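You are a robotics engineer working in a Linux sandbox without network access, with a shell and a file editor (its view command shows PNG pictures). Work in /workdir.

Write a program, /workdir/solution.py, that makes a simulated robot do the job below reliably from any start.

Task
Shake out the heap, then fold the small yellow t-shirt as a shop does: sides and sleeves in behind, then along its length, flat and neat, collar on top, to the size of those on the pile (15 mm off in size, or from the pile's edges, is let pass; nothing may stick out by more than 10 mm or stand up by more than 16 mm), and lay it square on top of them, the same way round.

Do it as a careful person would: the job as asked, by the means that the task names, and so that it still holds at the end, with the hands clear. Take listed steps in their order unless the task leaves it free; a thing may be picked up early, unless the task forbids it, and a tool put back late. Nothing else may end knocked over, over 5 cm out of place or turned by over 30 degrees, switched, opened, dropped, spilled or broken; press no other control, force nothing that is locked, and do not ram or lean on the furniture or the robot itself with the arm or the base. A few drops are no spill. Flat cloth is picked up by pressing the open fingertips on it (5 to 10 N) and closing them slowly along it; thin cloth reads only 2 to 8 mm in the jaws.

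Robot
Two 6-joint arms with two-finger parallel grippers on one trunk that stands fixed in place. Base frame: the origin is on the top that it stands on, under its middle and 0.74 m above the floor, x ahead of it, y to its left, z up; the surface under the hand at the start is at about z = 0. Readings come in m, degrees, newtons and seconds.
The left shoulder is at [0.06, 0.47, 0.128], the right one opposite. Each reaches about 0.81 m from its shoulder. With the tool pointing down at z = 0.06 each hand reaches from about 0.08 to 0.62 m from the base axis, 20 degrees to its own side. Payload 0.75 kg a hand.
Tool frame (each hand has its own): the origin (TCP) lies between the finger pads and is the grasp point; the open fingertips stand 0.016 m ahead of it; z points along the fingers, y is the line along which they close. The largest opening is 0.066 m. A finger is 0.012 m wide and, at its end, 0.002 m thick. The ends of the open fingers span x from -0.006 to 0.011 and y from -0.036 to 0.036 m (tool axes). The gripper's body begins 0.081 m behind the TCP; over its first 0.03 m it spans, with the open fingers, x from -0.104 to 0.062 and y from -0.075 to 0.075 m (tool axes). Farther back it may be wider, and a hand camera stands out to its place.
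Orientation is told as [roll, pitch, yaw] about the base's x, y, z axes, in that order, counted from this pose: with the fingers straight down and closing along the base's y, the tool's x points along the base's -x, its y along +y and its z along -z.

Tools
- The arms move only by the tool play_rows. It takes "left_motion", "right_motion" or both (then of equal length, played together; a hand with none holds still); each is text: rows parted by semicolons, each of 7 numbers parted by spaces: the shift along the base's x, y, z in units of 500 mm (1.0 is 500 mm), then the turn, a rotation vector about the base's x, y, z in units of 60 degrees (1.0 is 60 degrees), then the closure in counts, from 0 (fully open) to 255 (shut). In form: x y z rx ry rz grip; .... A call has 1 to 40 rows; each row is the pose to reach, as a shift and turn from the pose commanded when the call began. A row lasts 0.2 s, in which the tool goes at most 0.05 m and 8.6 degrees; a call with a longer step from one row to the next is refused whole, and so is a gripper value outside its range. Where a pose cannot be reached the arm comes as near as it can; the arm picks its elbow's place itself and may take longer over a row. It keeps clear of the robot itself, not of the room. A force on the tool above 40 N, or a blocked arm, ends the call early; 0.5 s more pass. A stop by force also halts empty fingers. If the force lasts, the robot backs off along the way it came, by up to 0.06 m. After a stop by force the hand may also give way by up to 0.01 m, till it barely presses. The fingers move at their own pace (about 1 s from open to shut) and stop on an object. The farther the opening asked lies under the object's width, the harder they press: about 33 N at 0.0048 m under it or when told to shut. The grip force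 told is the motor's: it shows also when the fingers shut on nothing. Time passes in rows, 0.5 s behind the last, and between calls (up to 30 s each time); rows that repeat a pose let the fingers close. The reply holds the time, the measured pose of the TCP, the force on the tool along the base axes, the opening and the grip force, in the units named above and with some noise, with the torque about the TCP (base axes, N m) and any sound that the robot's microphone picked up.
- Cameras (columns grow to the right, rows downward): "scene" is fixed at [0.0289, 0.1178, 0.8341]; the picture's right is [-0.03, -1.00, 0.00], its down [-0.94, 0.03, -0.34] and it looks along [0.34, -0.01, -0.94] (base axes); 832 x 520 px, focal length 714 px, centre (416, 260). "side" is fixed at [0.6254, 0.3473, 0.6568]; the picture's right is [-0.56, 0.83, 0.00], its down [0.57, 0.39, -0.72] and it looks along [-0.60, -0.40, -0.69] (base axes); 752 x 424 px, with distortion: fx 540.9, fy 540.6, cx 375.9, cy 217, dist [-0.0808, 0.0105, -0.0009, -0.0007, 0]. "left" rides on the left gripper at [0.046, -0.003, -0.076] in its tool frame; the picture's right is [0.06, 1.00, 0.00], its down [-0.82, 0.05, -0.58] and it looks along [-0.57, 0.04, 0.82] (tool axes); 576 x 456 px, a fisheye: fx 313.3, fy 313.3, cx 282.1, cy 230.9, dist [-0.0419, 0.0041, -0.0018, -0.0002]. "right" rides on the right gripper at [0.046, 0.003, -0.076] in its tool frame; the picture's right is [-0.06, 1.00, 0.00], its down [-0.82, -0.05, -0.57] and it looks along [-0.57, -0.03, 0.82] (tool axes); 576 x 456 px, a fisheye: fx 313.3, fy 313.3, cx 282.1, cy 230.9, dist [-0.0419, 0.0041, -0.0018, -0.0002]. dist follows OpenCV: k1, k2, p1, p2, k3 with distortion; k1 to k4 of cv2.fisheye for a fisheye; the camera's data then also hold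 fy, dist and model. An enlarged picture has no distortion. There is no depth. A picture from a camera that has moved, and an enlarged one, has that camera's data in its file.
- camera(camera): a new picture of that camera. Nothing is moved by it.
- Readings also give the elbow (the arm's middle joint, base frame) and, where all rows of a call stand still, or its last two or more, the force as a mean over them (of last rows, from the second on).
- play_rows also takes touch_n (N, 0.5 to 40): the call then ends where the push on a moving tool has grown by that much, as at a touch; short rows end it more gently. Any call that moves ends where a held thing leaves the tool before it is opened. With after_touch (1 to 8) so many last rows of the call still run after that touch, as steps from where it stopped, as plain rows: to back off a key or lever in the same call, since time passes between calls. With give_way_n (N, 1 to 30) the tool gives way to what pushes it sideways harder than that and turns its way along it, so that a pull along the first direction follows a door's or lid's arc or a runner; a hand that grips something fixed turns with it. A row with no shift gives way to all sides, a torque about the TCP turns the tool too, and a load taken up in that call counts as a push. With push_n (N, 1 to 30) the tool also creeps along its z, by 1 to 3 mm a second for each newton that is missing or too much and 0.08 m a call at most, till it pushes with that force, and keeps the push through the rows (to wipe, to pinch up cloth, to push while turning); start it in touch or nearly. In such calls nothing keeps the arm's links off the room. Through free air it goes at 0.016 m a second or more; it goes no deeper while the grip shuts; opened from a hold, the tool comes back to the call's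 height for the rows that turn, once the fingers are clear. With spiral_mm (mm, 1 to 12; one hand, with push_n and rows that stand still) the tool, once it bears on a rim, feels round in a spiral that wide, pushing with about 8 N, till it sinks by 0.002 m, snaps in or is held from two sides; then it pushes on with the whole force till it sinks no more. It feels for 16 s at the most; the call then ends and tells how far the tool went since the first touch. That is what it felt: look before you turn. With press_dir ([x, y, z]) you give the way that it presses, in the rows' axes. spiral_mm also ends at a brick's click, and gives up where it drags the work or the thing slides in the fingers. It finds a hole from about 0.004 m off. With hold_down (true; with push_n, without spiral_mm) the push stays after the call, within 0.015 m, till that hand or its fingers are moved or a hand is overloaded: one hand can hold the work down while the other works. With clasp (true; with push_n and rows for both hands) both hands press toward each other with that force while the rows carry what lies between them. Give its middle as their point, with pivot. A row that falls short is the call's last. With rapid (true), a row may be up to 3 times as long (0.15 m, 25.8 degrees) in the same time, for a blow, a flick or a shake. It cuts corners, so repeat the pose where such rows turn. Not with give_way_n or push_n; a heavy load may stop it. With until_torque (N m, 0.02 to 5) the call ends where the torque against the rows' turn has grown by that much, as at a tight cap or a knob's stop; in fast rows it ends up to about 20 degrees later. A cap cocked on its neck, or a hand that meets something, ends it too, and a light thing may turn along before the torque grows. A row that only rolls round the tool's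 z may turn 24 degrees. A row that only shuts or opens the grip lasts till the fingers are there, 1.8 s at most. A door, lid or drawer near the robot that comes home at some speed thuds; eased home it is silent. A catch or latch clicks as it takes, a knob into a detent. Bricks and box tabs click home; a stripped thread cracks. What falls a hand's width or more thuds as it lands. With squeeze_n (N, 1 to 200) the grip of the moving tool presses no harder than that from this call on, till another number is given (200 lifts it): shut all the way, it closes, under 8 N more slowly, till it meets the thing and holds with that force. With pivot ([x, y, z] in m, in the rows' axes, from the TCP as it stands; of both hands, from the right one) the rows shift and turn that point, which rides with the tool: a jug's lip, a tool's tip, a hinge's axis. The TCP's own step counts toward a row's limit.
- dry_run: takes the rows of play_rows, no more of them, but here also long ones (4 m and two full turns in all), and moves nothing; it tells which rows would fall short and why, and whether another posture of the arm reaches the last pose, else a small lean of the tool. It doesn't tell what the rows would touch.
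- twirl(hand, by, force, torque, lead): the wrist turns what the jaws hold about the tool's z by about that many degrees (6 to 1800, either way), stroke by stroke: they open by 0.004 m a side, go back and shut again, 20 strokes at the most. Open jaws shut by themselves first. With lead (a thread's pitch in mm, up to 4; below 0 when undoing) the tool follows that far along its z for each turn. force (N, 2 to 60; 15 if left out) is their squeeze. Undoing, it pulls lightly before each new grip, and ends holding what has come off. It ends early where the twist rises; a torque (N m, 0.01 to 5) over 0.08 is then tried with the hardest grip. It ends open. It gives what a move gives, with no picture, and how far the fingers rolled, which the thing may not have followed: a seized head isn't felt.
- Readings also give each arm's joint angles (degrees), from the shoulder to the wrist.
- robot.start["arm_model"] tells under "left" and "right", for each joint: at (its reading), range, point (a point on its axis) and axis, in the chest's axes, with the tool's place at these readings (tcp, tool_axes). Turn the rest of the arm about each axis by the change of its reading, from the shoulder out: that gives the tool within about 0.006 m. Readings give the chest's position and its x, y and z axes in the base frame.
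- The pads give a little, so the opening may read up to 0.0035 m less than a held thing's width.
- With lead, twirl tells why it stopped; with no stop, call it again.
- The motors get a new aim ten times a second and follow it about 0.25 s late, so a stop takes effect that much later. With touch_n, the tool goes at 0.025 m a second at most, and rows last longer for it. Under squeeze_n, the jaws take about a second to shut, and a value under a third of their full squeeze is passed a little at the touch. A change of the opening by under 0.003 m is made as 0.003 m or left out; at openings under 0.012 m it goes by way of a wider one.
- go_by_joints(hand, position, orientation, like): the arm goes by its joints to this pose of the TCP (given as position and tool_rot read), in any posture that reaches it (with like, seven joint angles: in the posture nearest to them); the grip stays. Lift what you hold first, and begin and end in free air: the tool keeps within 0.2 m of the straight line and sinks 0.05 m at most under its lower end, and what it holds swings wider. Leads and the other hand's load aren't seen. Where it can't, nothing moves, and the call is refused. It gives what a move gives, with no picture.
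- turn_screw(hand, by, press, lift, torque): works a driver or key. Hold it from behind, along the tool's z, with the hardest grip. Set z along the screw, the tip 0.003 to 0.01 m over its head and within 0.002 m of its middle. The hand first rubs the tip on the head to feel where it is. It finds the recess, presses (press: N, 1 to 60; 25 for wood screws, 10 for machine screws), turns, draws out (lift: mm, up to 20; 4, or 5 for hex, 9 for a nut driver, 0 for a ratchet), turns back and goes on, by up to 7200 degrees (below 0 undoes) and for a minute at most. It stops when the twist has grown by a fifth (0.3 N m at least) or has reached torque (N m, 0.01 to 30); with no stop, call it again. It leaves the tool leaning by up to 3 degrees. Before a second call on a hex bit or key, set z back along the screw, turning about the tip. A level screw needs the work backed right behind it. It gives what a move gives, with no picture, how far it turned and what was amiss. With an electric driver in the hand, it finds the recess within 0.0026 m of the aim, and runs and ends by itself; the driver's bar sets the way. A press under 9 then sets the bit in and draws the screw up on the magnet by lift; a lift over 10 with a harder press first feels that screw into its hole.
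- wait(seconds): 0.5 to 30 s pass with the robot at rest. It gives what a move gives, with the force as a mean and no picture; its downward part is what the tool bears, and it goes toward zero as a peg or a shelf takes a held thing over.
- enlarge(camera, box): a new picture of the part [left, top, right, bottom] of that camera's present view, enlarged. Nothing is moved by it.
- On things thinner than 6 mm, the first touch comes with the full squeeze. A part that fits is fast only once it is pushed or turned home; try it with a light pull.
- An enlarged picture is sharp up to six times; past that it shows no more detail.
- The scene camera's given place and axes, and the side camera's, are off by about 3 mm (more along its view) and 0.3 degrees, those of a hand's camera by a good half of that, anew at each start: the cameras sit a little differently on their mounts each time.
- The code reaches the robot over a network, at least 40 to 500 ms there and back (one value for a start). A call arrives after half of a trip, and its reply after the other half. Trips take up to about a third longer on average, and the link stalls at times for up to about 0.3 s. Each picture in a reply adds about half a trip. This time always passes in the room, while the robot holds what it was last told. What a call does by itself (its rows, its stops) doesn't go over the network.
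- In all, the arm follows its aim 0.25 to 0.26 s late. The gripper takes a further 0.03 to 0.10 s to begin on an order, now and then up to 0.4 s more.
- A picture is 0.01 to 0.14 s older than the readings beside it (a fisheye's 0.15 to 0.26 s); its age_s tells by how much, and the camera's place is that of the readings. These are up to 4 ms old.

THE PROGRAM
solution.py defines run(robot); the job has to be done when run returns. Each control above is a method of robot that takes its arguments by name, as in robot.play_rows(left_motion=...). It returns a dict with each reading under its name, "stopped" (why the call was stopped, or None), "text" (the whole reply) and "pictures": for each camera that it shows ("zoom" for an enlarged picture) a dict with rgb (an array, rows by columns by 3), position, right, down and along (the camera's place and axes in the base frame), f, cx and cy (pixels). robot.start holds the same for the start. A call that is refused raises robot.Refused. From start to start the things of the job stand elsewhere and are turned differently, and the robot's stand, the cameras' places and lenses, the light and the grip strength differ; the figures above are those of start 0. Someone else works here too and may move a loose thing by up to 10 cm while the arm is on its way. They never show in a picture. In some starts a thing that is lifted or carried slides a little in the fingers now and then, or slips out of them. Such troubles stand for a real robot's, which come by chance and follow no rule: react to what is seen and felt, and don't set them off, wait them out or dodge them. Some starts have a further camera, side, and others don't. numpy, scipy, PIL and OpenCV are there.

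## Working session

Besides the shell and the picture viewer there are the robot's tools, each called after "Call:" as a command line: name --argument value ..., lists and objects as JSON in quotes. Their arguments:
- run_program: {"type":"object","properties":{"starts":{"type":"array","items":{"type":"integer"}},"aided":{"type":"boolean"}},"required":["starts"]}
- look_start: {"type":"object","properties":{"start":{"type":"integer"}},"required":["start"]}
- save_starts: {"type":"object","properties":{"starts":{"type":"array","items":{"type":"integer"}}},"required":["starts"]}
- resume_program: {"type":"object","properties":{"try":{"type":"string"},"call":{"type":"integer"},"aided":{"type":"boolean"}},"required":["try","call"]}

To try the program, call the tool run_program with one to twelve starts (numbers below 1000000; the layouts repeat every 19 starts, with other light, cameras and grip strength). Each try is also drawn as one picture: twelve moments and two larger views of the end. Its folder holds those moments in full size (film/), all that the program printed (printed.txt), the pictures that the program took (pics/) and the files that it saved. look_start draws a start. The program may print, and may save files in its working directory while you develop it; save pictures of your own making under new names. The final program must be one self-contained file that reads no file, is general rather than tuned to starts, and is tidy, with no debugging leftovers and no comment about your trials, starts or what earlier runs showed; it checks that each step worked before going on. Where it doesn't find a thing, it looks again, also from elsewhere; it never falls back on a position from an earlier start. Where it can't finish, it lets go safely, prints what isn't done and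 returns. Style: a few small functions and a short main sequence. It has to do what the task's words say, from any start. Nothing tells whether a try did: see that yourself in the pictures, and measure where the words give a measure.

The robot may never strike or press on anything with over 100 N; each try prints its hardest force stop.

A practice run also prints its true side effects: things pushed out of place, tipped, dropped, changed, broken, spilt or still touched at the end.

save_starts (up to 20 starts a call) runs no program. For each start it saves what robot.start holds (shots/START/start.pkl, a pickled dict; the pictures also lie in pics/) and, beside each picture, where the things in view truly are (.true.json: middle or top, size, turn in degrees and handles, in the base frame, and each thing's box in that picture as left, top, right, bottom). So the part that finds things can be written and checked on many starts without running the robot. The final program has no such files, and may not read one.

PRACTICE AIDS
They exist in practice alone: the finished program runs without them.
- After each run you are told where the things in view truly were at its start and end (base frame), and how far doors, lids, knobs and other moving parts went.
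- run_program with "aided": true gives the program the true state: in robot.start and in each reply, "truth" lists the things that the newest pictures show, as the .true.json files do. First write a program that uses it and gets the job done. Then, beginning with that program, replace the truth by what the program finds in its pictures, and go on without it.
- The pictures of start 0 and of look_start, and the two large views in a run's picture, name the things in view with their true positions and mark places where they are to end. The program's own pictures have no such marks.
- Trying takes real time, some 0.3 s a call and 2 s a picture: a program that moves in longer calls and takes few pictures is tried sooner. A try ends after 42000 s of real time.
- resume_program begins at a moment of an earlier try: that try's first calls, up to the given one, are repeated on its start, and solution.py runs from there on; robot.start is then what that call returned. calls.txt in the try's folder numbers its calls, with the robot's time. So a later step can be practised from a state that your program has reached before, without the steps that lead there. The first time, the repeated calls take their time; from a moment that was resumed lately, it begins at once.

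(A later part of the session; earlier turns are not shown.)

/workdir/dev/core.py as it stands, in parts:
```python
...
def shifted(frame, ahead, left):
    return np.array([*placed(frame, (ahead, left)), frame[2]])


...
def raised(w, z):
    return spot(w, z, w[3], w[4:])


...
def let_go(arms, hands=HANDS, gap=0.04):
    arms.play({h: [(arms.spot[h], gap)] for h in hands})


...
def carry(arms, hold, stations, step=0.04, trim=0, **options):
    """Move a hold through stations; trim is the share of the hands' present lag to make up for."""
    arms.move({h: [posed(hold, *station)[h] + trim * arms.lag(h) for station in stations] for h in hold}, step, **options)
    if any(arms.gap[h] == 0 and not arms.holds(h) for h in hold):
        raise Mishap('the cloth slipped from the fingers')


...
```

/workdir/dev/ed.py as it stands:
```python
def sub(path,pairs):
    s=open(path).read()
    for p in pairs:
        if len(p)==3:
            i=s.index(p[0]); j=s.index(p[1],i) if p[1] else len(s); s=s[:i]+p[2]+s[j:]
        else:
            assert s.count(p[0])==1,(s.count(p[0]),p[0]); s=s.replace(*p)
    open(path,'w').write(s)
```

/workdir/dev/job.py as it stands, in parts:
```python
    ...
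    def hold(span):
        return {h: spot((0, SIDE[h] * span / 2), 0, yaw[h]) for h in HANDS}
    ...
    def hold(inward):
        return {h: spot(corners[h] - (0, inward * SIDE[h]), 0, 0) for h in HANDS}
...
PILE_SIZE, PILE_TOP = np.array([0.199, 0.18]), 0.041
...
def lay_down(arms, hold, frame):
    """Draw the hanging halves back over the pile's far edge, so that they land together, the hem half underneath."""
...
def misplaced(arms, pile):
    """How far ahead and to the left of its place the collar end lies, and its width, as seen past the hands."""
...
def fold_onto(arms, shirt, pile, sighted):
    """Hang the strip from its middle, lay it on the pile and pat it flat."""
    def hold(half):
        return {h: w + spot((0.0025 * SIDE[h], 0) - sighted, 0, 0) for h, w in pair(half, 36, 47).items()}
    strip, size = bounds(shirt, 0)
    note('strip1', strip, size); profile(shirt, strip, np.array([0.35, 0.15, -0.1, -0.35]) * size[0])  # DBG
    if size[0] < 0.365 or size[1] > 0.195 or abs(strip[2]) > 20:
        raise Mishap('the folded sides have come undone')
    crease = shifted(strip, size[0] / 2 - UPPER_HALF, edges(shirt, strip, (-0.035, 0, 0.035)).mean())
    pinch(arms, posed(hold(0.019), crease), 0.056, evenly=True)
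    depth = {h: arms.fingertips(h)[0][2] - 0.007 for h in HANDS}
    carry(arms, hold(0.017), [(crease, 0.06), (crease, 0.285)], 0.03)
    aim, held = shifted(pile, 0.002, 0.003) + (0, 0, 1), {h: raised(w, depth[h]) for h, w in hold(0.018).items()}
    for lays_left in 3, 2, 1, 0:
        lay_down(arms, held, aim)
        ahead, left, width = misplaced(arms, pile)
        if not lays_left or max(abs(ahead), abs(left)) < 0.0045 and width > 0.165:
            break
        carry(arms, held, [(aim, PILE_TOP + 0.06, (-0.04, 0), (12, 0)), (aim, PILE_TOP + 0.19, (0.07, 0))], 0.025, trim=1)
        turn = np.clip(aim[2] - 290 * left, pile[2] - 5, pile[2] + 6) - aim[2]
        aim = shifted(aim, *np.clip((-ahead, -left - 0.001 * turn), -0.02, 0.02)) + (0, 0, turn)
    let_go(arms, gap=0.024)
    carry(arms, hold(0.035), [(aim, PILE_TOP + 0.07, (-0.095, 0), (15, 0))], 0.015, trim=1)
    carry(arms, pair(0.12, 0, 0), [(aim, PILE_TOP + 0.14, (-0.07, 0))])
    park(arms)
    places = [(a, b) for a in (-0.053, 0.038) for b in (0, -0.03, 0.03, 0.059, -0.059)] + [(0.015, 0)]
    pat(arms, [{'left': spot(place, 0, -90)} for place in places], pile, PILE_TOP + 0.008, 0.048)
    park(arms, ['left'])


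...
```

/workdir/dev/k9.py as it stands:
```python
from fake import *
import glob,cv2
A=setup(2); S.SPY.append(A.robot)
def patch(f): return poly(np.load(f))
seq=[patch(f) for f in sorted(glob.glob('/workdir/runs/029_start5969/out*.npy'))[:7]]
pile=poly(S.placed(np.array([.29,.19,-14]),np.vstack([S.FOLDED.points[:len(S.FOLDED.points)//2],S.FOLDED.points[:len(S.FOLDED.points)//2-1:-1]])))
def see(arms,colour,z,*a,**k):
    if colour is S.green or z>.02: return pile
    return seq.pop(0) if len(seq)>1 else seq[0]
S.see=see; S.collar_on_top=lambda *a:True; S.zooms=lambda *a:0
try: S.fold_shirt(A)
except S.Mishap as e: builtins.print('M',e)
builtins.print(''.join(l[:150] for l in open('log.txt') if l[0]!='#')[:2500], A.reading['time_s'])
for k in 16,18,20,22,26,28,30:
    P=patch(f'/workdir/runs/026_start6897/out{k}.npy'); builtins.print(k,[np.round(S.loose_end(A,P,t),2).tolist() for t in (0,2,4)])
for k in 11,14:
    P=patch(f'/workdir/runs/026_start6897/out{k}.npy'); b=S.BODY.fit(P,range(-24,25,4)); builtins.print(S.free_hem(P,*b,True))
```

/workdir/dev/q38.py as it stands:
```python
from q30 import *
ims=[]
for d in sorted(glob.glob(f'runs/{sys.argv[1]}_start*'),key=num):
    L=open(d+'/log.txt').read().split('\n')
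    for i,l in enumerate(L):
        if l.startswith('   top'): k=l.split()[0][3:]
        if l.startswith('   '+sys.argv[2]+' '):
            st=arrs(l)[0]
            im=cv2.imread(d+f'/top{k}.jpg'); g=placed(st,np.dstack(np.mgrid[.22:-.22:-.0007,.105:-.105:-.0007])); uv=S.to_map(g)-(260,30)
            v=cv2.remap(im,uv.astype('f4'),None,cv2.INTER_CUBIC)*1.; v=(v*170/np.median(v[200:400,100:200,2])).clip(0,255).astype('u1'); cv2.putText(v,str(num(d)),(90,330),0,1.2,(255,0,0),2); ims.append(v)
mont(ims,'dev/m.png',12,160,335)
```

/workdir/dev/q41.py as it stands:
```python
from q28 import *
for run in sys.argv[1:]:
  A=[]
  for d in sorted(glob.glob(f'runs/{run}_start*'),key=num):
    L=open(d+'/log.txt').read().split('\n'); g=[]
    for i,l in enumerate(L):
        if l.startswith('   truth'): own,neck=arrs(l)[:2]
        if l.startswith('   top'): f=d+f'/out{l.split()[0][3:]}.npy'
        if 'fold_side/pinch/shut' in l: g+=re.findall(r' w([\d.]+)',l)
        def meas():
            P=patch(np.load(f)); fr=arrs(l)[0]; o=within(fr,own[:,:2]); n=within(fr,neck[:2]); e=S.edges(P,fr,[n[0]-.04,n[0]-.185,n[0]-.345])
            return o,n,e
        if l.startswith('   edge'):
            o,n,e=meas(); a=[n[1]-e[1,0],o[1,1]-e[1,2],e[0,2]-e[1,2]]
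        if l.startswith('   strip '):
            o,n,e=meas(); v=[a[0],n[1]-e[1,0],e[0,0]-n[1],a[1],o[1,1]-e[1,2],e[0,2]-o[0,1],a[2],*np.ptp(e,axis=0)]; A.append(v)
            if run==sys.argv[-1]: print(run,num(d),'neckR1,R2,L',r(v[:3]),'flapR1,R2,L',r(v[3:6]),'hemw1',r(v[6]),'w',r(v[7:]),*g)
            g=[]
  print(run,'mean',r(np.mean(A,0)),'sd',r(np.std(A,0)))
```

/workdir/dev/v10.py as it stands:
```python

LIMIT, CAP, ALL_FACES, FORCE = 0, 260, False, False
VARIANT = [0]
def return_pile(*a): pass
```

```bash
cd /workdir/dev; python3 - <<'E'
from ed import sub
sub('job.py',[
("    aim, held = shifted","    let_go(arms, gap=0.024)",'''    mend, held = np.array([0.002, 0.002, 0]), {h: raised(w, depth[h]) for h, w in hold(0.018).items()}
    for lays_left in 3, 2, 1, 0:
        aim = shifted(shifted(pile, mend[0] - 0.08, mend[1]) + (0, 0, mend[2]), 0.08, 0)
        lay_down(arms, held, aim)
        ahead, left, width = misplaced(arms, pile)
        if not lays_left or max(abs(ahead), abs(left)) < 0.0045 and width > 0.165:
            break
        carry(arms, held, [(aim, PILE_TOP + 0.06, (-0.04, 0), (12, 0)), (aim, PILE_TOP + 0.19, (0.07, 0))], 0.025, trim=1)
        mend = np.clip(mend - (ahead, 0.3 * left, 290 * left), (-0.012, -0.012, -7), (0.016, 0.016, 7))
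'''),
])
E
cd ..; cat dev/core.py dev/job.py dev/dbg.py dev/v10.py > solution.py; cd dev; python3 k7.py | tail -32; python3 k9.py | head -30; grep '!!' /tmp/fk/log.txt | cut -c1-200 | head
```

```text
[0.324 0.015 0.003] [8, 11] [36. 47.] [37.  0. 48.  0.]
[0.324 0.015 0.003] [10, 11] [36. 47.] [36.  0. 47.  0.]
[0.324 0.013 0.285] [7, 9] [36. 47.] [36.  0. 47.  0.]
[0.438 0.174 0.247] [-4, 8] [36. 47.] [36.  0. 58.  0.]
[0.411 0.18  0.197] [-2, 15] [36. 49.] [36.  0. 56.  0.]
[0.357 0.194 0.175] [-7, 11] [36. 47.] [36.  0. 47.  0.]
[0.293 0.21  0.134] [-8, 9] [36. 47.] [36.  0. 47.  0.]
[0.231 0.225 0.063] [-11, 7] [37. 48.] [41.  0. 51.  0.]
[0.367 0.191 0.227] [-10, 7] [36. 47.] [39.  0. 50.  0.]
[0.438 0.148 0.247] [-4, 17] [36. 50.] [36.  0. 51.  0.]
[0.411 0.157 0.197] [-13, 11] [36. 47.] [36.  0. 48.  0.]
[0.359 0.175 0.175] [-13, 11] [36. 47.] [36.  0. 47.  0.]
[0.297 0.197 0.134] [-13, 9] [36. 47.] [36.  0. 47.  0.]
[0.236 0.217 0.063] [-16, 7] [37. 48.] [41.  0. 51.  0.]
[0.369 0.172 0.227] [-15, 7] [36. 47.] [39.  0. 50.  0.]
[0.439 0.134 0.247] [-14, 10] [36. 47.] [36.  0. 48.  0.]
[0.413 0.144 0.197] [-15, 11] [36. 47.] [36.  0. 47.  0.]
[0.362 0.164 0.175] [-15, 11] [36. 47.] [36.  0. 47.  0.]
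[0.3   0.188 0.134] [-15, 9] [36. 47.] [36.  0. 47.  0.]
[0.24  0.211 0.063] [-18, 7] [37. 48.] [41.  0. 51.  0.]
[0.371 0.16  0.227] [-17, 7] [36. 47.] [39.  0. 50.  0.]
[0.442 0.13  0.247] [-15, 11] [36. 47.] [36.  0. 48.  0.]
[0.416 0.14  0.197] [-15, 11] [36. 47.] [36.  0. 47.  0.]
[0.364 0.16  0.175] [-15, 11] [36. 47.] [36.  0. 47.  0.]
[0.303 0.183 0.134] [-15, 9] [36. 47.] [36.  0. 47.  0.]
[0.243 0.206 0.063] [-18, 7] [37. 48.] [41.  0. 51.  0.]
[0.243 0.206 0.063] [-18, 7] [41. 51.] [41.  0. 51.  0.]
[0.226 0.231 0.1  ] [-10, 11] [39. 49.] [41.  0. 51.  0.]
[0.277 0.302 0.181] [4, 28] [ 0. 11.] [33.  0. 42.  0.]
[0.28 0.47 0.2 ] [29, 53] [0. 0.] [ 0.  0. 11.  0.]

 109.30000000000003
   fit [0.419,0.168,32.894] [0.912,0.222,0.0,0.0,0.0] [0.631,0.212,29.281] [0.429,0.333] 0.027
   rope 0.374
   fit [0.375,-0.081,-127.787] [1.0,0.944,0.533,0.5,0.292] [0.665,0.165,24.875] [0.464,0.75] 0.081
   fit [0.646,0.044,-0.644] [0.0,0.167,0.2,1.0,1.0] [0.647,0.045,-0.413] [1.0,1.0] 0.091
   fit [0.515,0.029,-1.263] [1.0,0.944,0.133,1.0,1.0] [0.514,0.036,-0.021] [1.0,1.0] 0.113
   settle right 13.997 13.998 [6.947,-5.132] [0.0,0.002] [-0.002,-0.001]
   settle left 13.999 13.999 [6.983,-6.983] [0.0,0.0] [-0.002,0.003]
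   edge [0.515,-0.009,-1.083] 0.004
   settle left 14.002 14.021 [5.945,-7.316] [0.001,0.029] [-0.0,-0.0]
   settle right 13.999 13.999 [6.983,-6.982] [-0.0,-0.0] [0.0,0.0]
   strip [0.322,-0.008,3.221] [0.389,0.165] 0.139 0.151 0.163
   profile [[0.08,-0.082],[0.079,-0.075],[0.075,-0.078],[0.073,-0.073],[0.067,-0.071]]
   lopsided -0.0
   settle left 13.999 13.999 [6.225,-6.225] [-0.0,-0.0] [0.0,0.005]
   settle right 14.004 14.004 [6.225,-6.225] [0.0,0.0] [-0.0,-0.0]
   sighted left [-0.002,0.013] 0.591
   sighted right [0.022,-0.018] 0.829
   pile scene [0.291,0.191,-13.51] [1.0,1.0,1.0] 0.03
   pile scene [0.291,0.191,-13.51] [1.0,1.0,1.0] 0.03
   strip1 [0.322,-0.008,3.221] [0.389,0.165]
   profile [[0.081,-0.082],[0.074,-0.077],[0.076,-0.076],[0.071,-0.07]]
   settle left 14.002 14.002 [6.532,-6.531] [-0.0,-0.0] [-0.001,0.001]
   settle right 13.999 13.999 [6.225,-6.225] [0.0,0.0] [0.001,-0.001]
   misplaced 0.094 -0.086 0.085
   misplaced 0.094 -0.086 0.085
   misplaced 0.094 -0.086 0.085
   misplaced 0.094 -0.086 0.085
   packet [0.289,0.191,-13.994] [0.193,0.171] [-0.099,-0.086] [0.094,0.085] [0.291,0.191,-13.51]
   profile [[0.084,-0.086],[0.083,-0.084],[0.082,-0.081]]
Folded to 193 x 171 mm, up to 5 mm off the edges of the pile.
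#91 190.8s/3 lay_down | l [218,244,63] e[0,0,11] F[0,1,0] w3.0 | r [204,210,63] e[0,0,11] F[-1,-2,0] w3.0 !! {'left wrist': np.float64(0.149)}
#97 201.0s/3 lay_down | l [225,242,63] e[0,0,11] F[0,1,0] w3.0 | r [211,208,63] e[0,0,11] F[-1,-2,0] w3.0 !! {'left wrist': np.float64(0.156)}
#103 211.2s/3 lay_down | l [231,240,63] e[0,0,11] F[0,1,0] w3.0 | r [218,206,63] e[0,0,11] F[-1,-2,0] w3.0 !! {'left wrist': np.float64(0.164)}
#109 221.4s/3 lay_down | l [232,240,63] e[0,0,11] F[0,1,0] w3.0 | r [218,206,63] e[0,0,11] F[-1,-2,0] w3.0 !! {'left wrist': np.float64(0.165)}
#110 222.3s/3 fold_shirt/fold_onto/let_go | l [232,240,63] e[0,0,11] F[0,1,0] w24.1 | r [218,206,63] e[0,0,11] F[-1,-2,0] w24.1 !! {'left wrist': np.float64(0.165)}
#111 223.8s/3 fold_onto | l [212,262,100] e[0,0,11] F[0,1,0] w24.1 | r [189,196,100] e[0,0,11] F[-1,-2,0] w24.1 !! {'left wrist': np.float64(0.155)}
```

Call:
run_program --starts '[1983,2106,3829,3929,3987,5701,5835,5969,6506,6782,6640,3952]' --aided true

```text
start 1983: the program ran to its end; ended at 284 s after 128 calls; force stops 0; side effects: prop pile was pushed out of place; picture: runs/031_start1983/film.png
truly, at the start (base frame, m): small yellow t-shirt middle [0.337, 0.096, 0.023], its own corners (two of the hem, then the upper outer ends) [[0.302, 0.012, 0.002], [0.391, 0.035, 0.015], [0.441, 0.091, 0.01], [0.234, 0.125, 0.001]], the middle of its top edge [0.426, 0.164, 0.013], 24% lying open; lens fluid bottle middle [0.345, -0.217, 0.037], turned -90.0 degrees; white dropper nozzle middle [0.275, -0.217, 0.014], turned 90.0 degrees; blue dropper cap middle [0.21, -0.217, 0.01], turned 90.0 degrees; folded green t-shirt middle [0.415, 0.385, 0.03], turned -104.0 degrees; folded orange t-shirt middle [0.42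, 0.389, 0.01], turned -106.0 degrees; green tray middle [0.515, -0.31, 0.011], turned -90.0 degrees
truly, at the end (base frame, m): small yellow t-shirt middle [0.286, 0.19, 0.053], its own corners (two of the hem, then the upper outer ends) [[0.385, 0.203, 0.05], [0.345, 0.145, 0.053], [0.321, 0.134, 0.05], [0.361, 0.18, 0.049]], the middle of its top edge [0.38, 0.157, 0.042], 28% lying open; folded green t-shirt middle [0.295, 0.195, 0.03], turned -105.0 degrees; blue dropper cap middle [0.21, -0.217, 0.01], turned 90.0 degrees; folded orange t-shirt middle [0.299, 0.198, 0.01], turned -108.0 degrees; white dropper nozzle middle [0.275, -0.217, 0.014], turned 90.0 degrees; lens fluid bottle middle [0.345, -0.217, 0.037], turned -90.0 degrees; red cloth middle [0.301, -0.399, 0.017], its own corners [[0.217, -0.335, 0.01], [0.269, -0.381, 0.001], [0.283, -0.527, 0.001], [0.404, -0.385, 0.001]], 29% lying open; green tray middle [0.515, -0.31, 0.011], turned -90.0 degrees

start 2106: the program ran to its end; ended at 289 s after 122 calls; force stops 0; side effects: none; picture: runs/031_start2106/film.png
truly, at the start (base frame, m): small yellow t-shirt middle [0.346, 0.108, 0.025], its own corners (two of the hem, then the upper outer ends) [[0.316, 0.096, 0.001], [0.286, 0.022, 0.002], [0.274, 0.07, 0.005], [0.394, 0.145, 0.008]], the middle of its top edge [0.237, 0.109, 0.002], 25% lying open; lens fluid bottle middle [0.345, -0.217, 0.037], turned -90.0 degrees; white dropper nozzle middle [0.275, -0.217, 0.014], turned 90.0 degrees; blue dropper cap middle [0.21, -0.217, 0.01], turned 90.0 degrees; green tray middle [0.515, -0.31, 0.011], turned -90.0 degrees; folded green t-shirt middle [0.434, 0.465, 0.03], turned -114.0 degrees; red cloth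 middle [0.301, -0.399, 0.017], its own corners [[0.217, -0.335, 0.01], [0.269, -0.381, 0.001], [0.283, -0.527, 0.001], [0.403, -0.385, 0.001]], 29% lying open; folded orange t-shirt middle [0.437, 0.467, 0.01], turned -117.0 degrees
truly, at the end (base frame, m): small yellow t-shirt middle [0.485, 0.037, 0.009], its own corners (two of the hem, then the upper outer ends) [[0.544, 0.259, 0.009], [0.443, 0.063, 0.012], [0.471, -0.133, 0.001], [0.303, 0.098, 0.005]], the middle of its top edge [0.435, -0.096, 0.002], 56% lying open; blue dropper cap middle [0.21, -0.217, 0.01], turned 90.0 degrees; white dropper nozzle middle [0.275, -0.217, 0.014], turned 90.0 degrees; folded green t-shirt middle [0.434, 0.465, 0.03], turned -114.0 degrees; red cloth middle [0.301, -0.399, 0.017], its own corners [[0.217, -0.335, 0.01], [0.269, -0.381, 0.001], [0.283, -0.527, 0.001], [0.403, -0.385, 0.001]], 29% lying open; lens fluid bottle middle [0.345, -0.217, 0.037], turned -90.0 degrees; folded orange t-shirt middle [0.437, 0.467, 0.01], turned -117.0 degrees; green tray middle [0.515, -0.31, 0.011], turned -90.0 degrees

start 3829: the program ran to its end; ended at 277 s after 128 calls; force stops 0; side effects: prop pile was pushed out of place; picture: runs/031_start3829/film.png
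truly, at the start (base frame, m): small yellow t-shirt middle [0.345, 0.106, 0.023], its own corners (two of the hem, then the upper outer ends) [[0.421, 0.056, 0.002], [0.414, 0.148, 0.015], [0.369, 0.206, 0.01], [0.296, 0.01, 0.001]], the middle of its top edge [0.294, 0.205, 0.013], 24% lying open; lens fluid bottle middle [0.345, -0.217, 0.037], turned -90.0 degrees; white dropper nozzle middle [0.275, -0.217, 0.014], turned 90.0 degrees; blue dropper cap middle [0.21, -0.217, 0.01], turned 90.0 degrees; folded green t-shirt middle [0.396, 0.43, 0.03], turned -60.0 degrees; folded orange t-shirt middle [0.397, 0.437, 0.01], turned -62.0 degrees; green tray middle [0.515, -0.31, 0.011], turned -90.0 degrees; red cloth middle [0.301, -0.399, 0.017], its own corners [[0.217, -0.335, 0.01], [0.269, -0.381, 0.001], [0.283, -0.527, 0.001], [0.404, -0.385, 0.001]], 29% lying open
truly, at the end (base frame, m): small yellow t-shirt middle [0.285, 0.181, 0.054], its own corners (two of the hem, then the upper outer ends) [[0.353, 0.131, 0.051], [0.353, 0.098, 0.05], [0.348, 0.155, 0.056], [0.333, 0.12, 0.059]], the middle of its top edge [0.379, 0.183, 0.047], 26% lying open; folded green t-shirt middle [0.29, 0.18, 0.03], turned -102.0 degrees; blue dropper cap middle [0.21, -0.217, 0.01], turned 90.0 degrees; folded orange t-shirt middle [0.295, 0.183, 0.01], turned -105.0 degrees; white dropper nozzle middle [0.275, -0.217, 0.014], turned 90.0 degrees; red cloth middle [0.301, -0.399, 0.017], its own corners [[0.217, -0.335, 0.01], [0.269, -0.381, 0.001], [0.283, -0.527, 0.001], [0.404, -0.385, 0.001]], 29% lying open; lens fluid bottle middle [0.345, -0.217, 0.037], turned -90.0 degrees; green tray middle [0.515, -0.31, 0.011], turned -90.0 degrees; nylon glide ring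 middle [0.12, -0.645, 0.006], turned 90.0 degrees

start 3929: the program ran to its end; ended at 293 s after 112 calls; force stops 0; side effects: none; picture: runs/031_start3929/film.png
truly, at the start (base frame, m): small yellow t-shirt middle [0.338, 0.114, 0.023], its own corners (two of the hem, then the upper outer ends) [[0.414, 0.165, 0.002], [0.327, 0.194, 0.014], [0.255, 0.176, 0.01], [0.407, 0.032, 0.001]], the middle of its top edge [0.227, 0.106, 0.013], 24% lying open; lens fluid bottle middle [0.345, -0.217, 0.037], turned -90.0 degrees; white dropper nozzle middle [0.275, -0.217, 0.014], turned 90.0 degrees; folded green t-shirt middle [0.385, 0.462, 0.03], turned -105.0 degrees; blue dropper cap middle [0.21, -0.217, 0.01], turned 90.0 degrees; folded orange t-shirt middle [0.389, 0.466, 0.01], turned -107.0 degrees; green tray middle [0.515, -0.31, 0.011], turned -90.0 degrees; red cloth middle [0.301, -0.399, 0.017], its own corners [[0.217, -0.335, 0.01], [0.269, -0.381, 0.001], [0.283, -0.527, 0.001], [0.404, -0.385, 0.001]], 29% lying open
truly, at the end (base frame, m): small yellow t-shirt middle [0.436, 0.055, 0.006], its own corners (two of the hem, then the upper outer ends) [[0.257, -0.082, 0.002], [0.257, 0.192, 0.003], [0.524, 0.273, 0.013], [0.547, -0.149, 0.009]], the middle of its top edge [0.443, 0.053, 0.006], 73% lying open; folded green t-shirt middle [0.385, 0.462, 0.03], turned -105.0 degrees; blue dropper cap middle [0.21, -0.217, 0.01], turned 90.0 degrees; folded orange t-shirt middle [0.389, 0.466, 0.01], turned -107.0 degrees; white dropper nozzle middle [0.275, -0.217, 0.014], turned 90.0 degrees; red cloth middle [0.301, -0.399, 0.017], its own corners [[0.217, -0.335, 0.01], [0.269, -0.381, 0.001], [0.283,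 -0.527, 0.001], [0.404, -0.385, 0.001]], 29% lying open; lens fluid bottle middle [0.345, -0.217, 0.037], turned -90.0 degrees; green tray middle [0.515, -0.31, 0.011], turned -90.0 degrees

start 3987: the program ran to its end; ended at 281 s after 114 calls; force stops 0; side effects: none; picture: runs/031_start3987/film.png
truly, at the start (base frame, m): small yellow t-shirt middle [0.346, 0.108, 0.025], its own corners (two of the hem, then the upper outer ends) [[0.316, 0.096, 0.001], [0.286, 0.022, 0.002], [0.274, 0.07, 0.005], [0.394, 0.146, 0.008]], the middle of its top edge [0.237, 0.109, 0.002], 25% lying open; lens fluid bottle middle [0.345, -0.217, 0.037], turned -90.0 degrees; white dropper nozzle middle [0.275, -0.217, 0.014], turned 90.0 degrees; blue dropper cap middle [0.21, -0.217, 0.01], turned 90.0 degrees; folded green t-shirt middle [0.434, 0.466, 0.03], turned -114.0 degrees; folded orange t-shirt middle [0.437, 0.467, 0.01], turned -117.0 degrees; green tray middle [0.515, -0.31, 0.011], turned -90.0 degrees; red cloth middle [0.301, -0.399, 0.017], its own corners [[0.217, -0.335, 0.01], [0.269, -0.381, 0.001], [0.283, -0.527, 0.001], [0.404, -0.385, 0.001]], 29% lying open
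truly, at the end (base frame, m): small yellow t-shirt middle [0.448, 0.052, 0.006], its own corners (two of the hem, then the upper outer ends) [[0.27, -0.078, 0.002], [0.265, 0.187, 0.013], [0.525, 0.275, 0.004], [0.553, -0.159, 0.013]], the middle of its top edge [0.461, 0.044, 0.006], 73% lying open; blue dropper cap middle [0.21, -0.217, 0.01], turned 90.0 degrees; white dropper nozzle middle [0.275, -0.217, 0.014], turned 90.0 degrees; folded green t-shirt middle [0.434, 0.466, 0.03], turned -114.0 degrees; red cloth middle [0.301, -0.399, 0.017], its own corners [[0.217, -0.335, 0.01], [0.269, -0.381, 0.001], [0.283, -0.527, 0.001], [0.404, -0.385, 0.001]], 29% lying open; lens fluid bottle middle [0.345, -0.217, 0.037], turned -90.0 degrees; folded orange t-shirt middle [0.437, 0.467, 0.01], turned -117.0 degrees; green tray middle [0.515, -0.31, 0.011], turned -90.0 degrees

start 5701: the program ran to its end; ended at 276 s after 113 calls; force stops 0; side effects: none; picture: runs/031_start5701/film.png
truly, at the start (base frame, m): small yellow t-shirt middle [0.339, 0.095, 0.025], its own corners (two of the hem, then the upper outer ends) [[0.325, 0.123, 0.001], [0.249, 0.149, 0.002], [0.296, 0.164, 0.005], [0.379, 0.049, 0.008]], the middle of its top edge [0.332, 0.203, 0.002], 25% lying open; lens fluid bottle middle [0.345, -0.217, 0.037], turned -90.0 degrees; folded green t-shirt middle [0.355, 0.475, 0.03], turned -114.0 degrees; white dropper nozzle middle [0.275, -0.217, 0.014], turned 90.0 degrees; blue dropper cap middle [0.21, -0.217, 0.01], turned 90.0 degrees; folded orange t-shirt middle [0.358, 0.477, 0.01], turned -116.0 degrees; green tray middle [0.515, -0.31, 0.011], turned -90.0 degrees; red cloth middle [0.301, -0.399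, 0.017], its own corners [[0.217, -0.335, 0.01], [0.269, -0.381, 0.001], [0.283, -0.527, 0.001], [0.404, -0.385, 0.001]], 29% lying open
truly, at the end (base frame, m): small yellow t-shirt middle [0.473, 0.058, 0.009], its own corners (two of the hem, then the upper outer ends) [[0.544, 0.211, 0.029], [0.393, 0.123, 0.023], [0.522, -0.151, 0.004], [0.335, 0.147, 0.009]], the middle of its top edge [0.402, -0.05, 0.004], 48% lying open; folded green t-shirt middle [0.355, 0.475, 0.03], turned -114.0 degrees; blue dropper cap middle [0.21, -0.217, 0.01], turned 90.0 degrees; folded orange t-shirt middle [0.358, 0.477, 0.01], turned -116.0 degrees; white dropper nozzle middle [0.275, -0.217, 0.014], turned 90.0 degrees; red cloth middle [0.301, -0.399, 0.017], its own corners [[0.217, -0.335, 0.01], [0.269, -0.381, 0.001], [0.283, -0.527, 0.001], [0.404, -0.385, 0.001]], 29% lying open; lens fluid bottle middle [0.345, -0.217, 0.037], turned -90.0 degrees; green tray middle [0.515, -0.31, 0.011], turned -90.0 degrees

start 5835: the program ran to its end; ended at 313 s after 129 calls; force stops 0; side effects: none; picture: runs/031_start5835/film.png
truly, at the start (base frame, m): small yellow t-shirt middle [0.345, 0.106, 0.023], its own corners (two of the hem, then the upper outer ends) [[0.421, 0.055, 0.002], [0.414, 0.147, 0.014], [0.37, 0.206, 0.01], [0.296, 0.01, 0.001]], the middle of its top edge [0.294, 0.205, 0.013], 24% lying open; lens fluid bottle middle [0.345, -0.217, 0.037], turned -90.0 degrees; white dropper nozzle middle [0.275, -0.217, 0.014], turned 90.0 degrees; blue dropper cap middle [0.21, -0.217, 0.01], turned 90.0 degrees; folded green t-shirt middle [0.373, 0.451, 0.03], turned -103.0 degrees; folded orange t-shirt middle [0.377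, 0.454, 0.01], turned -105.0 degrees; green tray middle [0.515, -0.31, 0.011], turned -90.0 degrees; red cloth middle [0.301, -0.399, 0.017], its own corners [[0.217, -0.335, 0.01], [0.269, -0.381, 0.001], [0.283, -0.527, 0.001], [0.403, -0.385, 0.001]], 29% lying open
truly, at the end (base frame, m): small yellow t-shirt middle [0.455, 0.071, 0.007], its own corners (two of the hem, then the upper outer ends) [[0.285, 0.226, 0.002], [0.27, -0.064, 0.002], [0.534, -0.149, 0.01], [0.527, 0.256, 0.013]], the middle of its top edge [0.462, 0.063, 0.01], 73% lying open; folded green t-shirt middle [0.373, 0.451, 0.03], turned -103.0 degrees; blue dropper cap middle [0.21, -0.217, 0.01], turned 90.0 degrees; folded orange t-shirt middle [0.377, 0.454, 0.01], turned -105.0 degrees; white dropper nozzle middle [0.275, -0.217, 0.014], turned 90.0 degrees; red cloth middle [0.301, -0.399, 0.017], its own corners [[0.217, -0.335, 0.01], [0.269, -0.381, 0.001], [0.283, -0.527, 0.001], [0.403, -0.385, 0.001]], 29% lying open; lens fluid bottle middle [0.345, -0.217, 0.037], turned -90.0 degrees; green tray middle [0.515, -0.31, 0.011], turned -90.0 degrees

start 5969: the program ran to its end; ended at 339 s after 141 calls; force stops 0; side effects: prop pile was pushed out of place; picture: runs/031_start5969/film.png
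truly, at the start (base frame, m): small yellow t-shirt middle [0.335, 0.115, 0.023], its own corners (two of the hem, then the upper outer ends) [[0.392, 0.186, 0.002], [0.3, 0.187, 0.015], [0.238, 0.148, 0.01], [0.426, 0.058, 0.001]], the middle of its top edge [0.232, 0.073, 0.013], 24% lying open; lens fluid bottle middle [0.345, -0.217, 0.037], turned -90.0 degrees; white dropper nozzle middle [0.275, -0.217, 0.014], turned 90.0 degrees; blue dropper cap middle [0.21, -0.217, 0.01], turned 90.0 degrees; folded green t-shirt middle [0.324, 0.409, 0.03], turned -105.0 degrees; folded orange t-shirt middle [0.328, 0.412, 0.01], turned -108.0 degrees; green tray middle [0.515, -0.31, 0.011], turned -90.0 degrees; red cloth middle [0.301, -0.399, 0.017], its own corners [[0.217, -0.335, 0.01], [0.269, -0.381, 0.001], [0.283, -0.527, 0.001], [0.403, -0.385, 0.001]], 29% lying open
truly, at the end (base frame, m): small yellow t-shirt middle [0.286, 0.205, 0.052], its own corners (two of the hem, then the upper outer ends) [[0.37, 0.204, 0.052], [0.352, 0.179, 0.052], [0.349, 0.213, 0.05], [0.328, 0.159, 0.064]], the middle of its top edge [0.38, 0.188, 0.043], 28% lying open; folded green t-shirt middle [0.294, 0.208, 0.03], turned -104.0 degrees; blue dropper cap middle [0.21, -0.217, 0.01], turned 90.0 degrees; folded orange t-shirt middle [0.298, 0.212, 0.01], turned -107.0 degrees; white dropper nozzle middle [0.275, -0.217, 0.014], turned 90.0 degrees; red cloth middle [0.301, -0.399, 0.017], its own corners [[0.217, -0.335, 0.01], [0.269, -0.381, 0.001], [0.283, -0.527, 0.001], [0.403, -0.385, 0.001]], 29% lying open; lens fluid bottle middle [0.345, -0.217, 0.037], turned -90.0 degrees; green tray middle [0.515, -0.31, 0.011], turned -90.0 degrees

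start 6506: the program ran to its end; ended at 263 s after 128 calls; force stops 0; side effects: prop pile was pushed out of place; picture: runs/031_start6506/film.png
truly, at the start (base frame, m): small yellow t-shirt middle [0.33, 0.115, 0.025], its own corners (two of the hem, then the upper outer ends) [[0.347, 0.089, 0.001], [0.426, 0.074, 0.002], [0.382, 0.052, 0.005], [0.283, 0.154, 0.008]], the middle of its top edge [0.352, 0.009, 0.002], 25% lying open; folded green t-shirt middle [0.417, 0.479, 0.03], turned -89.0 degrees; lens fluid bottle middle [0.345, -0.217, 0.037], turned -90.0 degrees; white dropper nozzle middle [0.275, -0.217, 0.014], turned 90.0 degrees; folded orange t-shirt middle [0.423, 0.485, 0.01], turned -92.0 degrees; blue dropper cap middle [0.21, -0.217, 0.01], turned 90.0 degrees
truly, at the end (base frame, m): small yellow t-shirt middle [0.294, 0.185, 0.053], its own corners (two of the hem, then the upper outer ends) [[0.397, 0.166, 0.047], [0.359, 0.119, 0.049], [0.361, 0.201, 0.051], [0.322, 0.224, 0.052]], the middle of its top edge [0.389, 0.18, 0.053], 26% lying open; folded green t-shirt middle [0.302, 0.182, 0.03], turned -104.0 degrees; folded orange t-shirt middle [0.306, 0.185, 0.01], turned -107.0 degrees; blue dropper cap middle [0.21, -0.217, 0.01], turned 90.0 degrees; white dropper nozzle middle [0.275, -0.217, 0.014], turned 90.0 degrees; lens fluid bottle middle [0.345, -0.217, 0.037], turned -90.0 degrees; red cloth middle [0.301, -0.399, 0.017], its own corners [[0.217, -0.335, 0.01], [0.269, -0.381, 0.001], [0.283, -0.527, 0.001], [0.403, -0.385, 0.001]], 29% lying open; green tray middle [0.515, -0.31, 0.011], turned -90.0 degrees

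start 6782: the program ran to its end; ended at 307 s after 151 calls; force stops 0; side effects: prop pile was pushed out of place; picture: runs/031_start6782/film.png
truly, at the start (base frame, m): small yellow t-shirt middle [0.342, 0.096, 0.025], its own corners (two of the hem, then the upper outer ends) [[0.32, 0.119, 0.001], [0.24, 0.121, 0.002], [0.28, 0.15, 0.005], [0.394, 0.065, 0.008]], the middle of its top edge [0.303, 0.197, 0.002], 25% lying open; folded green t-shirt middle [0.339, 0.39, 0.03], turned -105.0 degrees; lens fluid bottle middle [0.345, -0.217, 0.037], turned -90.0 degrees; folded orange t-shirt middle [0.343, 0.393, 0.01], turned -107.0 degrees; white dropper nozzle middle [0.275, -0.217, 0.014], turned 90.0 degrees; blue dropper cap middle [0.21, -0.217, 0.01], turned 90.0 degrees; green tray middle [0.515, -0.31, 0.011], turned -90.0 degrees; red cloth middle [0.301, -0.399, 0.017], its own corners [[0.217, -0.335, 0.01], [0.269, -0.381, 0.001], [0.283, -0.527, 0.001], [0.403, -0.385, 0.001]], 29% lying open
truly, at the end (base frame, m): small yellow t-shirt middle [0.283, 0.188, 0.055], its own corners (two of the hem, then the upper outer ends) [[0.352, 0.156, 0.043], [0.357, 0.18, 0.052], [0.306, 0.14, 0.054], [0.342, 0.16, 0.071]], the middle of its top edge [0.373, 0.144, 0.045], 26% lying open; folded green t-shirt middle [0.296, 0.196, 0.03], turned -105.0 degrees; blue dropper cap middle [0.21, -0.217, 0.01], turned 90.0 degrees; folded orange t-shirt middle [0.299, 0.199, 0.01], turned -108.0 degrees; white dropper nozzle middle [0.275, -0.217, 0.014], turned 90.0 degrees; lens fluid bottle middle [0.345, -0.217, 0.037], turned -90.0 degrees; red cloth middle [0.301, -0.399, 0.017], its own corners [[0.217, -0.335,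 0.01], [0.269, -0.381, 0.001], [0.283, -0.527, 0.001], [0.403, -0.385, 0.001]], 29% lying open; green tray middle [0.515, -0.31, 0.011], turned -90.0 degrees

start 6640: the program ran to its end; ended at 292 s after 129 calls; force stops 0; side effects: none; picture: runs/031_start6640/film.png
truly, at the start (base frame, m): small yellow t-shirt middle [0.341, 0.098, 0.023], its own corners (two of the hem, then the upper outer ends) [[0.347, 0.007, 0.002], [0.416, 0.067, 0.014], [0.436, 0.138, 0.01], [0.236, 0.079, 0.001]], the middle of its top edge [0.391, 0.198, 0.013], 24% lying open; lens fluid bottle middle [0.345, -0.217, 0.037], turned -90.0 degrees; white dropper nozzle middle [0.275, -0.217, 0.014], turned 90.0 degrees; blue dropper cap middle [0.21, -0.217, 0.01], turned 90.0 degrees; folded green t-shirt middle [0.323, 0.438, 0.03], turned -79.0 degrees; folded orange t-shirt middle [0.327, 0.448, 0.01], turned -81.0 degrees; green tray middle [0.515, -0.31, 0.011], turned -90.0 degrees; red cloth middle [0.301, -0.399, 0.017], its own corners [[0.217, -0.335, 0.01], [0.269, -0.381, 0.001], [0.283, -0.527, 0.001], [0.403, -0.385, 0.001]], 29% lying open
truly, at the end (base frame, m): small yellow t-shirt middle [0.444, 0.043, 0.005], its own corners (two of the hem, then the upper outer ends) [[0.27, 0.201, 0.002], [0.252, -0.085, 0.003], [0.521, -0.102, 0.015], [0.523, 0.26, 0.008]], the middle of its top edge [0.47, 0.029, 0.006], 76% lying open; folded green t-shirt middle [0.323, 0.438, 0.03], turned -79.0 degrees; folded orange t-shirt middle [0.327, 0.448, 0.01], turned -81.0 degrees; blue dropper cap middle [0.21, -0.217, 0.01], turned 90.0 degrees; white dropper nozzle middle [0.275, -0.217, 0.014], turned 90.0 degrees; red cloth middle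 [0.301, -0.399, 0.017], its own corners [[0.217, -0.335, 0.01], [0.269, -0.381, 0.001], [0.283, -0.527, 0.001], [0.403, -0.385, 0.001]], 29% lying open; lens fluid bottle middle [0.345, -0.217, 0.037], turned -90.0 degrees; green tray middle [0.515, -0.31, 0.011], turned -90.0 degrees

start 3952: the program ran to its end; ended at 432 s after 213 calls; force stops 0; side effects: prop pile was pushed out of place; picture: runs/031_start3952/film.png
truly, at the start (base frame, m): small yellow t-shirt middle [0.334, 0.095, 0.023], its own corners (two of the hem, then the upper outer ends) [[0.269, 0.031, 0.002], [0.36, 0.019, 0.014], [0.426, 0.051, 0.01], [0.25, 0.163, 0.001]], the middle of its top edge [0.441, 0.124, 0.013], 24% lying open; lens fluid bottle middle [0.345, -0.217, 0.037], turned -90.0 degrees; white dropper nozzle middle [0.275, -0.217, 0.014], turned 90.0 degrees; blue dropper cap middle [0.21, -0.217, 0.01], turned 90.0 degrees; folded green t-shirt middle [0.339, 0.412, 0.03], turned -125.0 degrees; folded orange t-shirt middle [0.34, 0.416, 0.01], turned -128.0 degrees; red cloth middle [0.301, -0.399, 0.017], its own corners [[0.217, -0.335, 0.01], [0.269, -0.381, 0.001], [0.283, -0.527, 0.001], [0.403, -0.385, 0.001]], 29% lying open; green tray middle [0.515, -0.31, 0.011], turned -90.0 degrees
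truly, at the end (base frame, m): small yellow t-shirt middle [0.287, 0.188, 0.053], its own corners (two of the hem, then the upper outer ends) [[0.371, 0.17, 0.047], [0.359, 0.16, 0.047], [0.367, 0.199, 0.053], [0.302, 0.135, 0.063]], the middle of its top edge [0.382, 0.176, 0.042], 26% lying open; folded green t-shirt middle [0.297, 0.192, 0.03], turned -105.0 degrees; blue dropper cap middle [0.21, -0.217, 0.01], turned 90.0 degrees; folded orange t-shirt middle [0.301, 0.195, 0.01], turned -108.0 degrees; white dropper nozzle middle [0.275, -0.217, 0.014], turned 90.0 degrees; red cloth middle [0.301, -0.399, 0.017], its own corners [[0.217, -0.335, 0.01], [0.269, -0.381, 0.001], [0.283, -0.527, 0.001], [0.403, -0.385, 0.001]], 29% lying open; lens fluid bottle middle [0.345, -0.217, 0.037], turned -90.0 degrees; green tray middle [0.515, -0.31, 0.011], turned -90.0 degrees; nylon glide ring middle [0.12, -0.645, 0.006], turned 90.0 degrees
```

```bash
cd /workdir; python3 dev/q22.py 031 | grep -v FACE; python3 dev/q41.py 031; python3 dev/q38.py 031 strip
```

```text
== 1983 [0]
  145s 05  strip 0.003 [389,163] [141,147,160] w [162,153,145,143,143] neck -1 own [30,-15,-13,-27]
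  273s 11 [97,-81,100][103,-97,90] packet [213,194] lo [-108,-96] hi [102,98] w [189,182,153] neck [94,-16] hem [[87,30],[63,-36]] top 0.072
       FAILED folded
== 2106 [0]
  163s 06  strip 0.004 [396,149] [108,129,148] w [147,141,132,121,106] neck 8 own [-15,29,-4,-23]
  163s 06  Shaking out again: the sides are not folded in evenly.
  289s 11     CAPPED
== 3829 [0]
  146s 05  strip 0.012 [395,144] [131,138,144] w [139,137,139,140,129] neck 0 own [-28,-19,10,-26]
  266s 11 [104,-102,80][99,-94,90] packet [202,195] lo [-106,-96] hi [98,96] w [183,167,145] neck [81,22] hem [[66,-34],[72,-66]] top 0.072
       FAILED folded
== 3929 [0]
  192s 06  strip 0.011 [406,167] [108,143,164] w [163,155,146,133,120] neck 8 own [-21,-5,41,-23]
  192s 06  Shaking out again: the sides are not folded in evenly.
  292s 09     CAPPED
== 3952 [0]
  298s 11  strip 0.005 [392,145] [127,134,144] w [143,138,135,130,126] neck 9 own [-2,12,10,-24]
  422s 18 [107,-78,85][105,-94,80][106,-91,80] packet [208,174] lo [-105,-93] hi [103,82] w [173,158,140] neck [89,11] hem [[80,2],[71,-10]] top 0.072
== 3987 [0]
  180s 06  strip 0.003 [394,144] [120,130,142] w [144,136,130,128,117] neck 11 own [-6,24,46,5]
  180s 06  Shaking out again: the sides are not folded in evenly.
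  280s 09     CAPPED
== 5701 [0]
  172s 06  strip 0.005 [391,166] [118,143,166] w [164,154,145,134,111] neck 11 own [-17,18,33,-10]
  172s 06  Shaking out again: the sides are not folded in evenly.
  276s 10     CAPPED
== 5835 [0]
  142s 05  strip 0.003 [393,160] [122,142,158] w [157,151,146,135,119] neck -6 own [-6,1,3,-45]
  142s 05  Shaking out again: the sides are not folded in evenly.
  313s 11     CAPPED
== 5969 [0]
  191s 06  strip 0.006 [396,149] [135,141,148] w [147,144,141,138,132] neck 7 own [6,7,34,-43]
  323s 12 [104,-78,88][100,-87,83] packet [206,176] lo [-104,-86] hi [103,91] w [177,167,158] neck [91,1] hem [[77,14],[66,-14]] top 0.07
== 6506 [0]
  139s 05  strip 0.011 [395,146] [133,138,142] w [135,135,134,142,142] neck 13 own [20,-5,46,58]
  255s 11 [100,-97,70][100,-91,82] packet [203,178] lo [-110,-91] hi [99,87] w [174,170,150] neck [86,28] hem [[97,16],[72,-39]] top 0.077
       FAILED folded
== 6640 [0]
  135s 05  strip 0.003 [394,149] [117,132,145] w [146,137,132,128,117] neck 3 own [-14,1,-28,-35]
  135s 05  Shaking out again: the sides are not folded in evenly.
  292s 11     CAPPED
== 6782 [0]
  169s 06  strip 0.004 [396,145] [125,139,145] w [140,145,143,136,123] neck -3 own [4,31,4,-30]
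  296s 13 [97,-72,74][100,-82,76][103,-86,80] packet [210,170] lo [-109,-85] hi [102,84] w [169,160,148] neck [90,-31] hem [[67,-25],[66,0]] top 0.082
       FAILED collar
031 1983 neckR1,R2,L [62,79,83] flapR1,R2,L [41,53,44] hemw1 209 w [162,144,142] 5.3 2.7 3.2 3.2
031 2106 neckR1,R2,L [83,82,66] flapR1,R2,L [65,83,67] hemw1 192 w [148,132,106] 6.1 4.7 4.3 2.5
031 3829 neckR1,R2,L [69,70,71] flapR1,R2,L [45,45,93] hemw1 222 w [141,140,129] 5.5 4.3 5.2 6.4
031 3929 neckR1,R2,L [76,91,71] flapR1,R2,L [42,48,78] hemw1 227 w [162,146,110] 1.9 3.0 4.2 6.8
031 3952 neckR1,R2,L [83,79,64] flapR1,R2,L [57,77,64] hemw1 202 w [143,135,127] 5.6 5.6 5.6 3.1
031 3987 neckR1,R2,L [89,82,60] flapR1,R2,L [68,84,64] hemw1 201 w [142,130,117] 6.3 2.7 3.2 4.2
031 5701 neckR1,R2,L [85,92,72] flapR1,R2,L [69,75,78] hemw1 205 w [164,146,118] 3.3 4.2 4.2 1.8
031 5835 neckR1,R2,L [68,73,82] flapR1,R2,L [38,60,67] hemw1 221 w [155,146,119] 3.6 2.9 4.9 6.0
031 5969 neckR1,R2,L [73,80,67] flapR1,R2,L [56,72,61] hemw1 198 w [148,141,133] 5.8 4.4 5.4 7.1
031 6506 neckR1,R2,L [107,81,56] flapR1,R2,L [64,65,52] hemw1 207 w [138,135,142] 3.7 3.1 2.0 3.7
031 6640 neckR1,R2,L [76,77,68] flapR1,R2,L [59,61,69] hemw1 208 w [145,132,116] 3.2 5.1 4.6 4.3
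031 6782 neckR1,R2,L [61,68,72] flapR1,R2,L [61,92,58] hemw1 201 w [140,142,123] 4.7 2.7 7.0 2.0
031 mean [78,80,69,55,68,66,208,149,139,124] sd [12,7,7,11,14,12,10,9,6,11]
```

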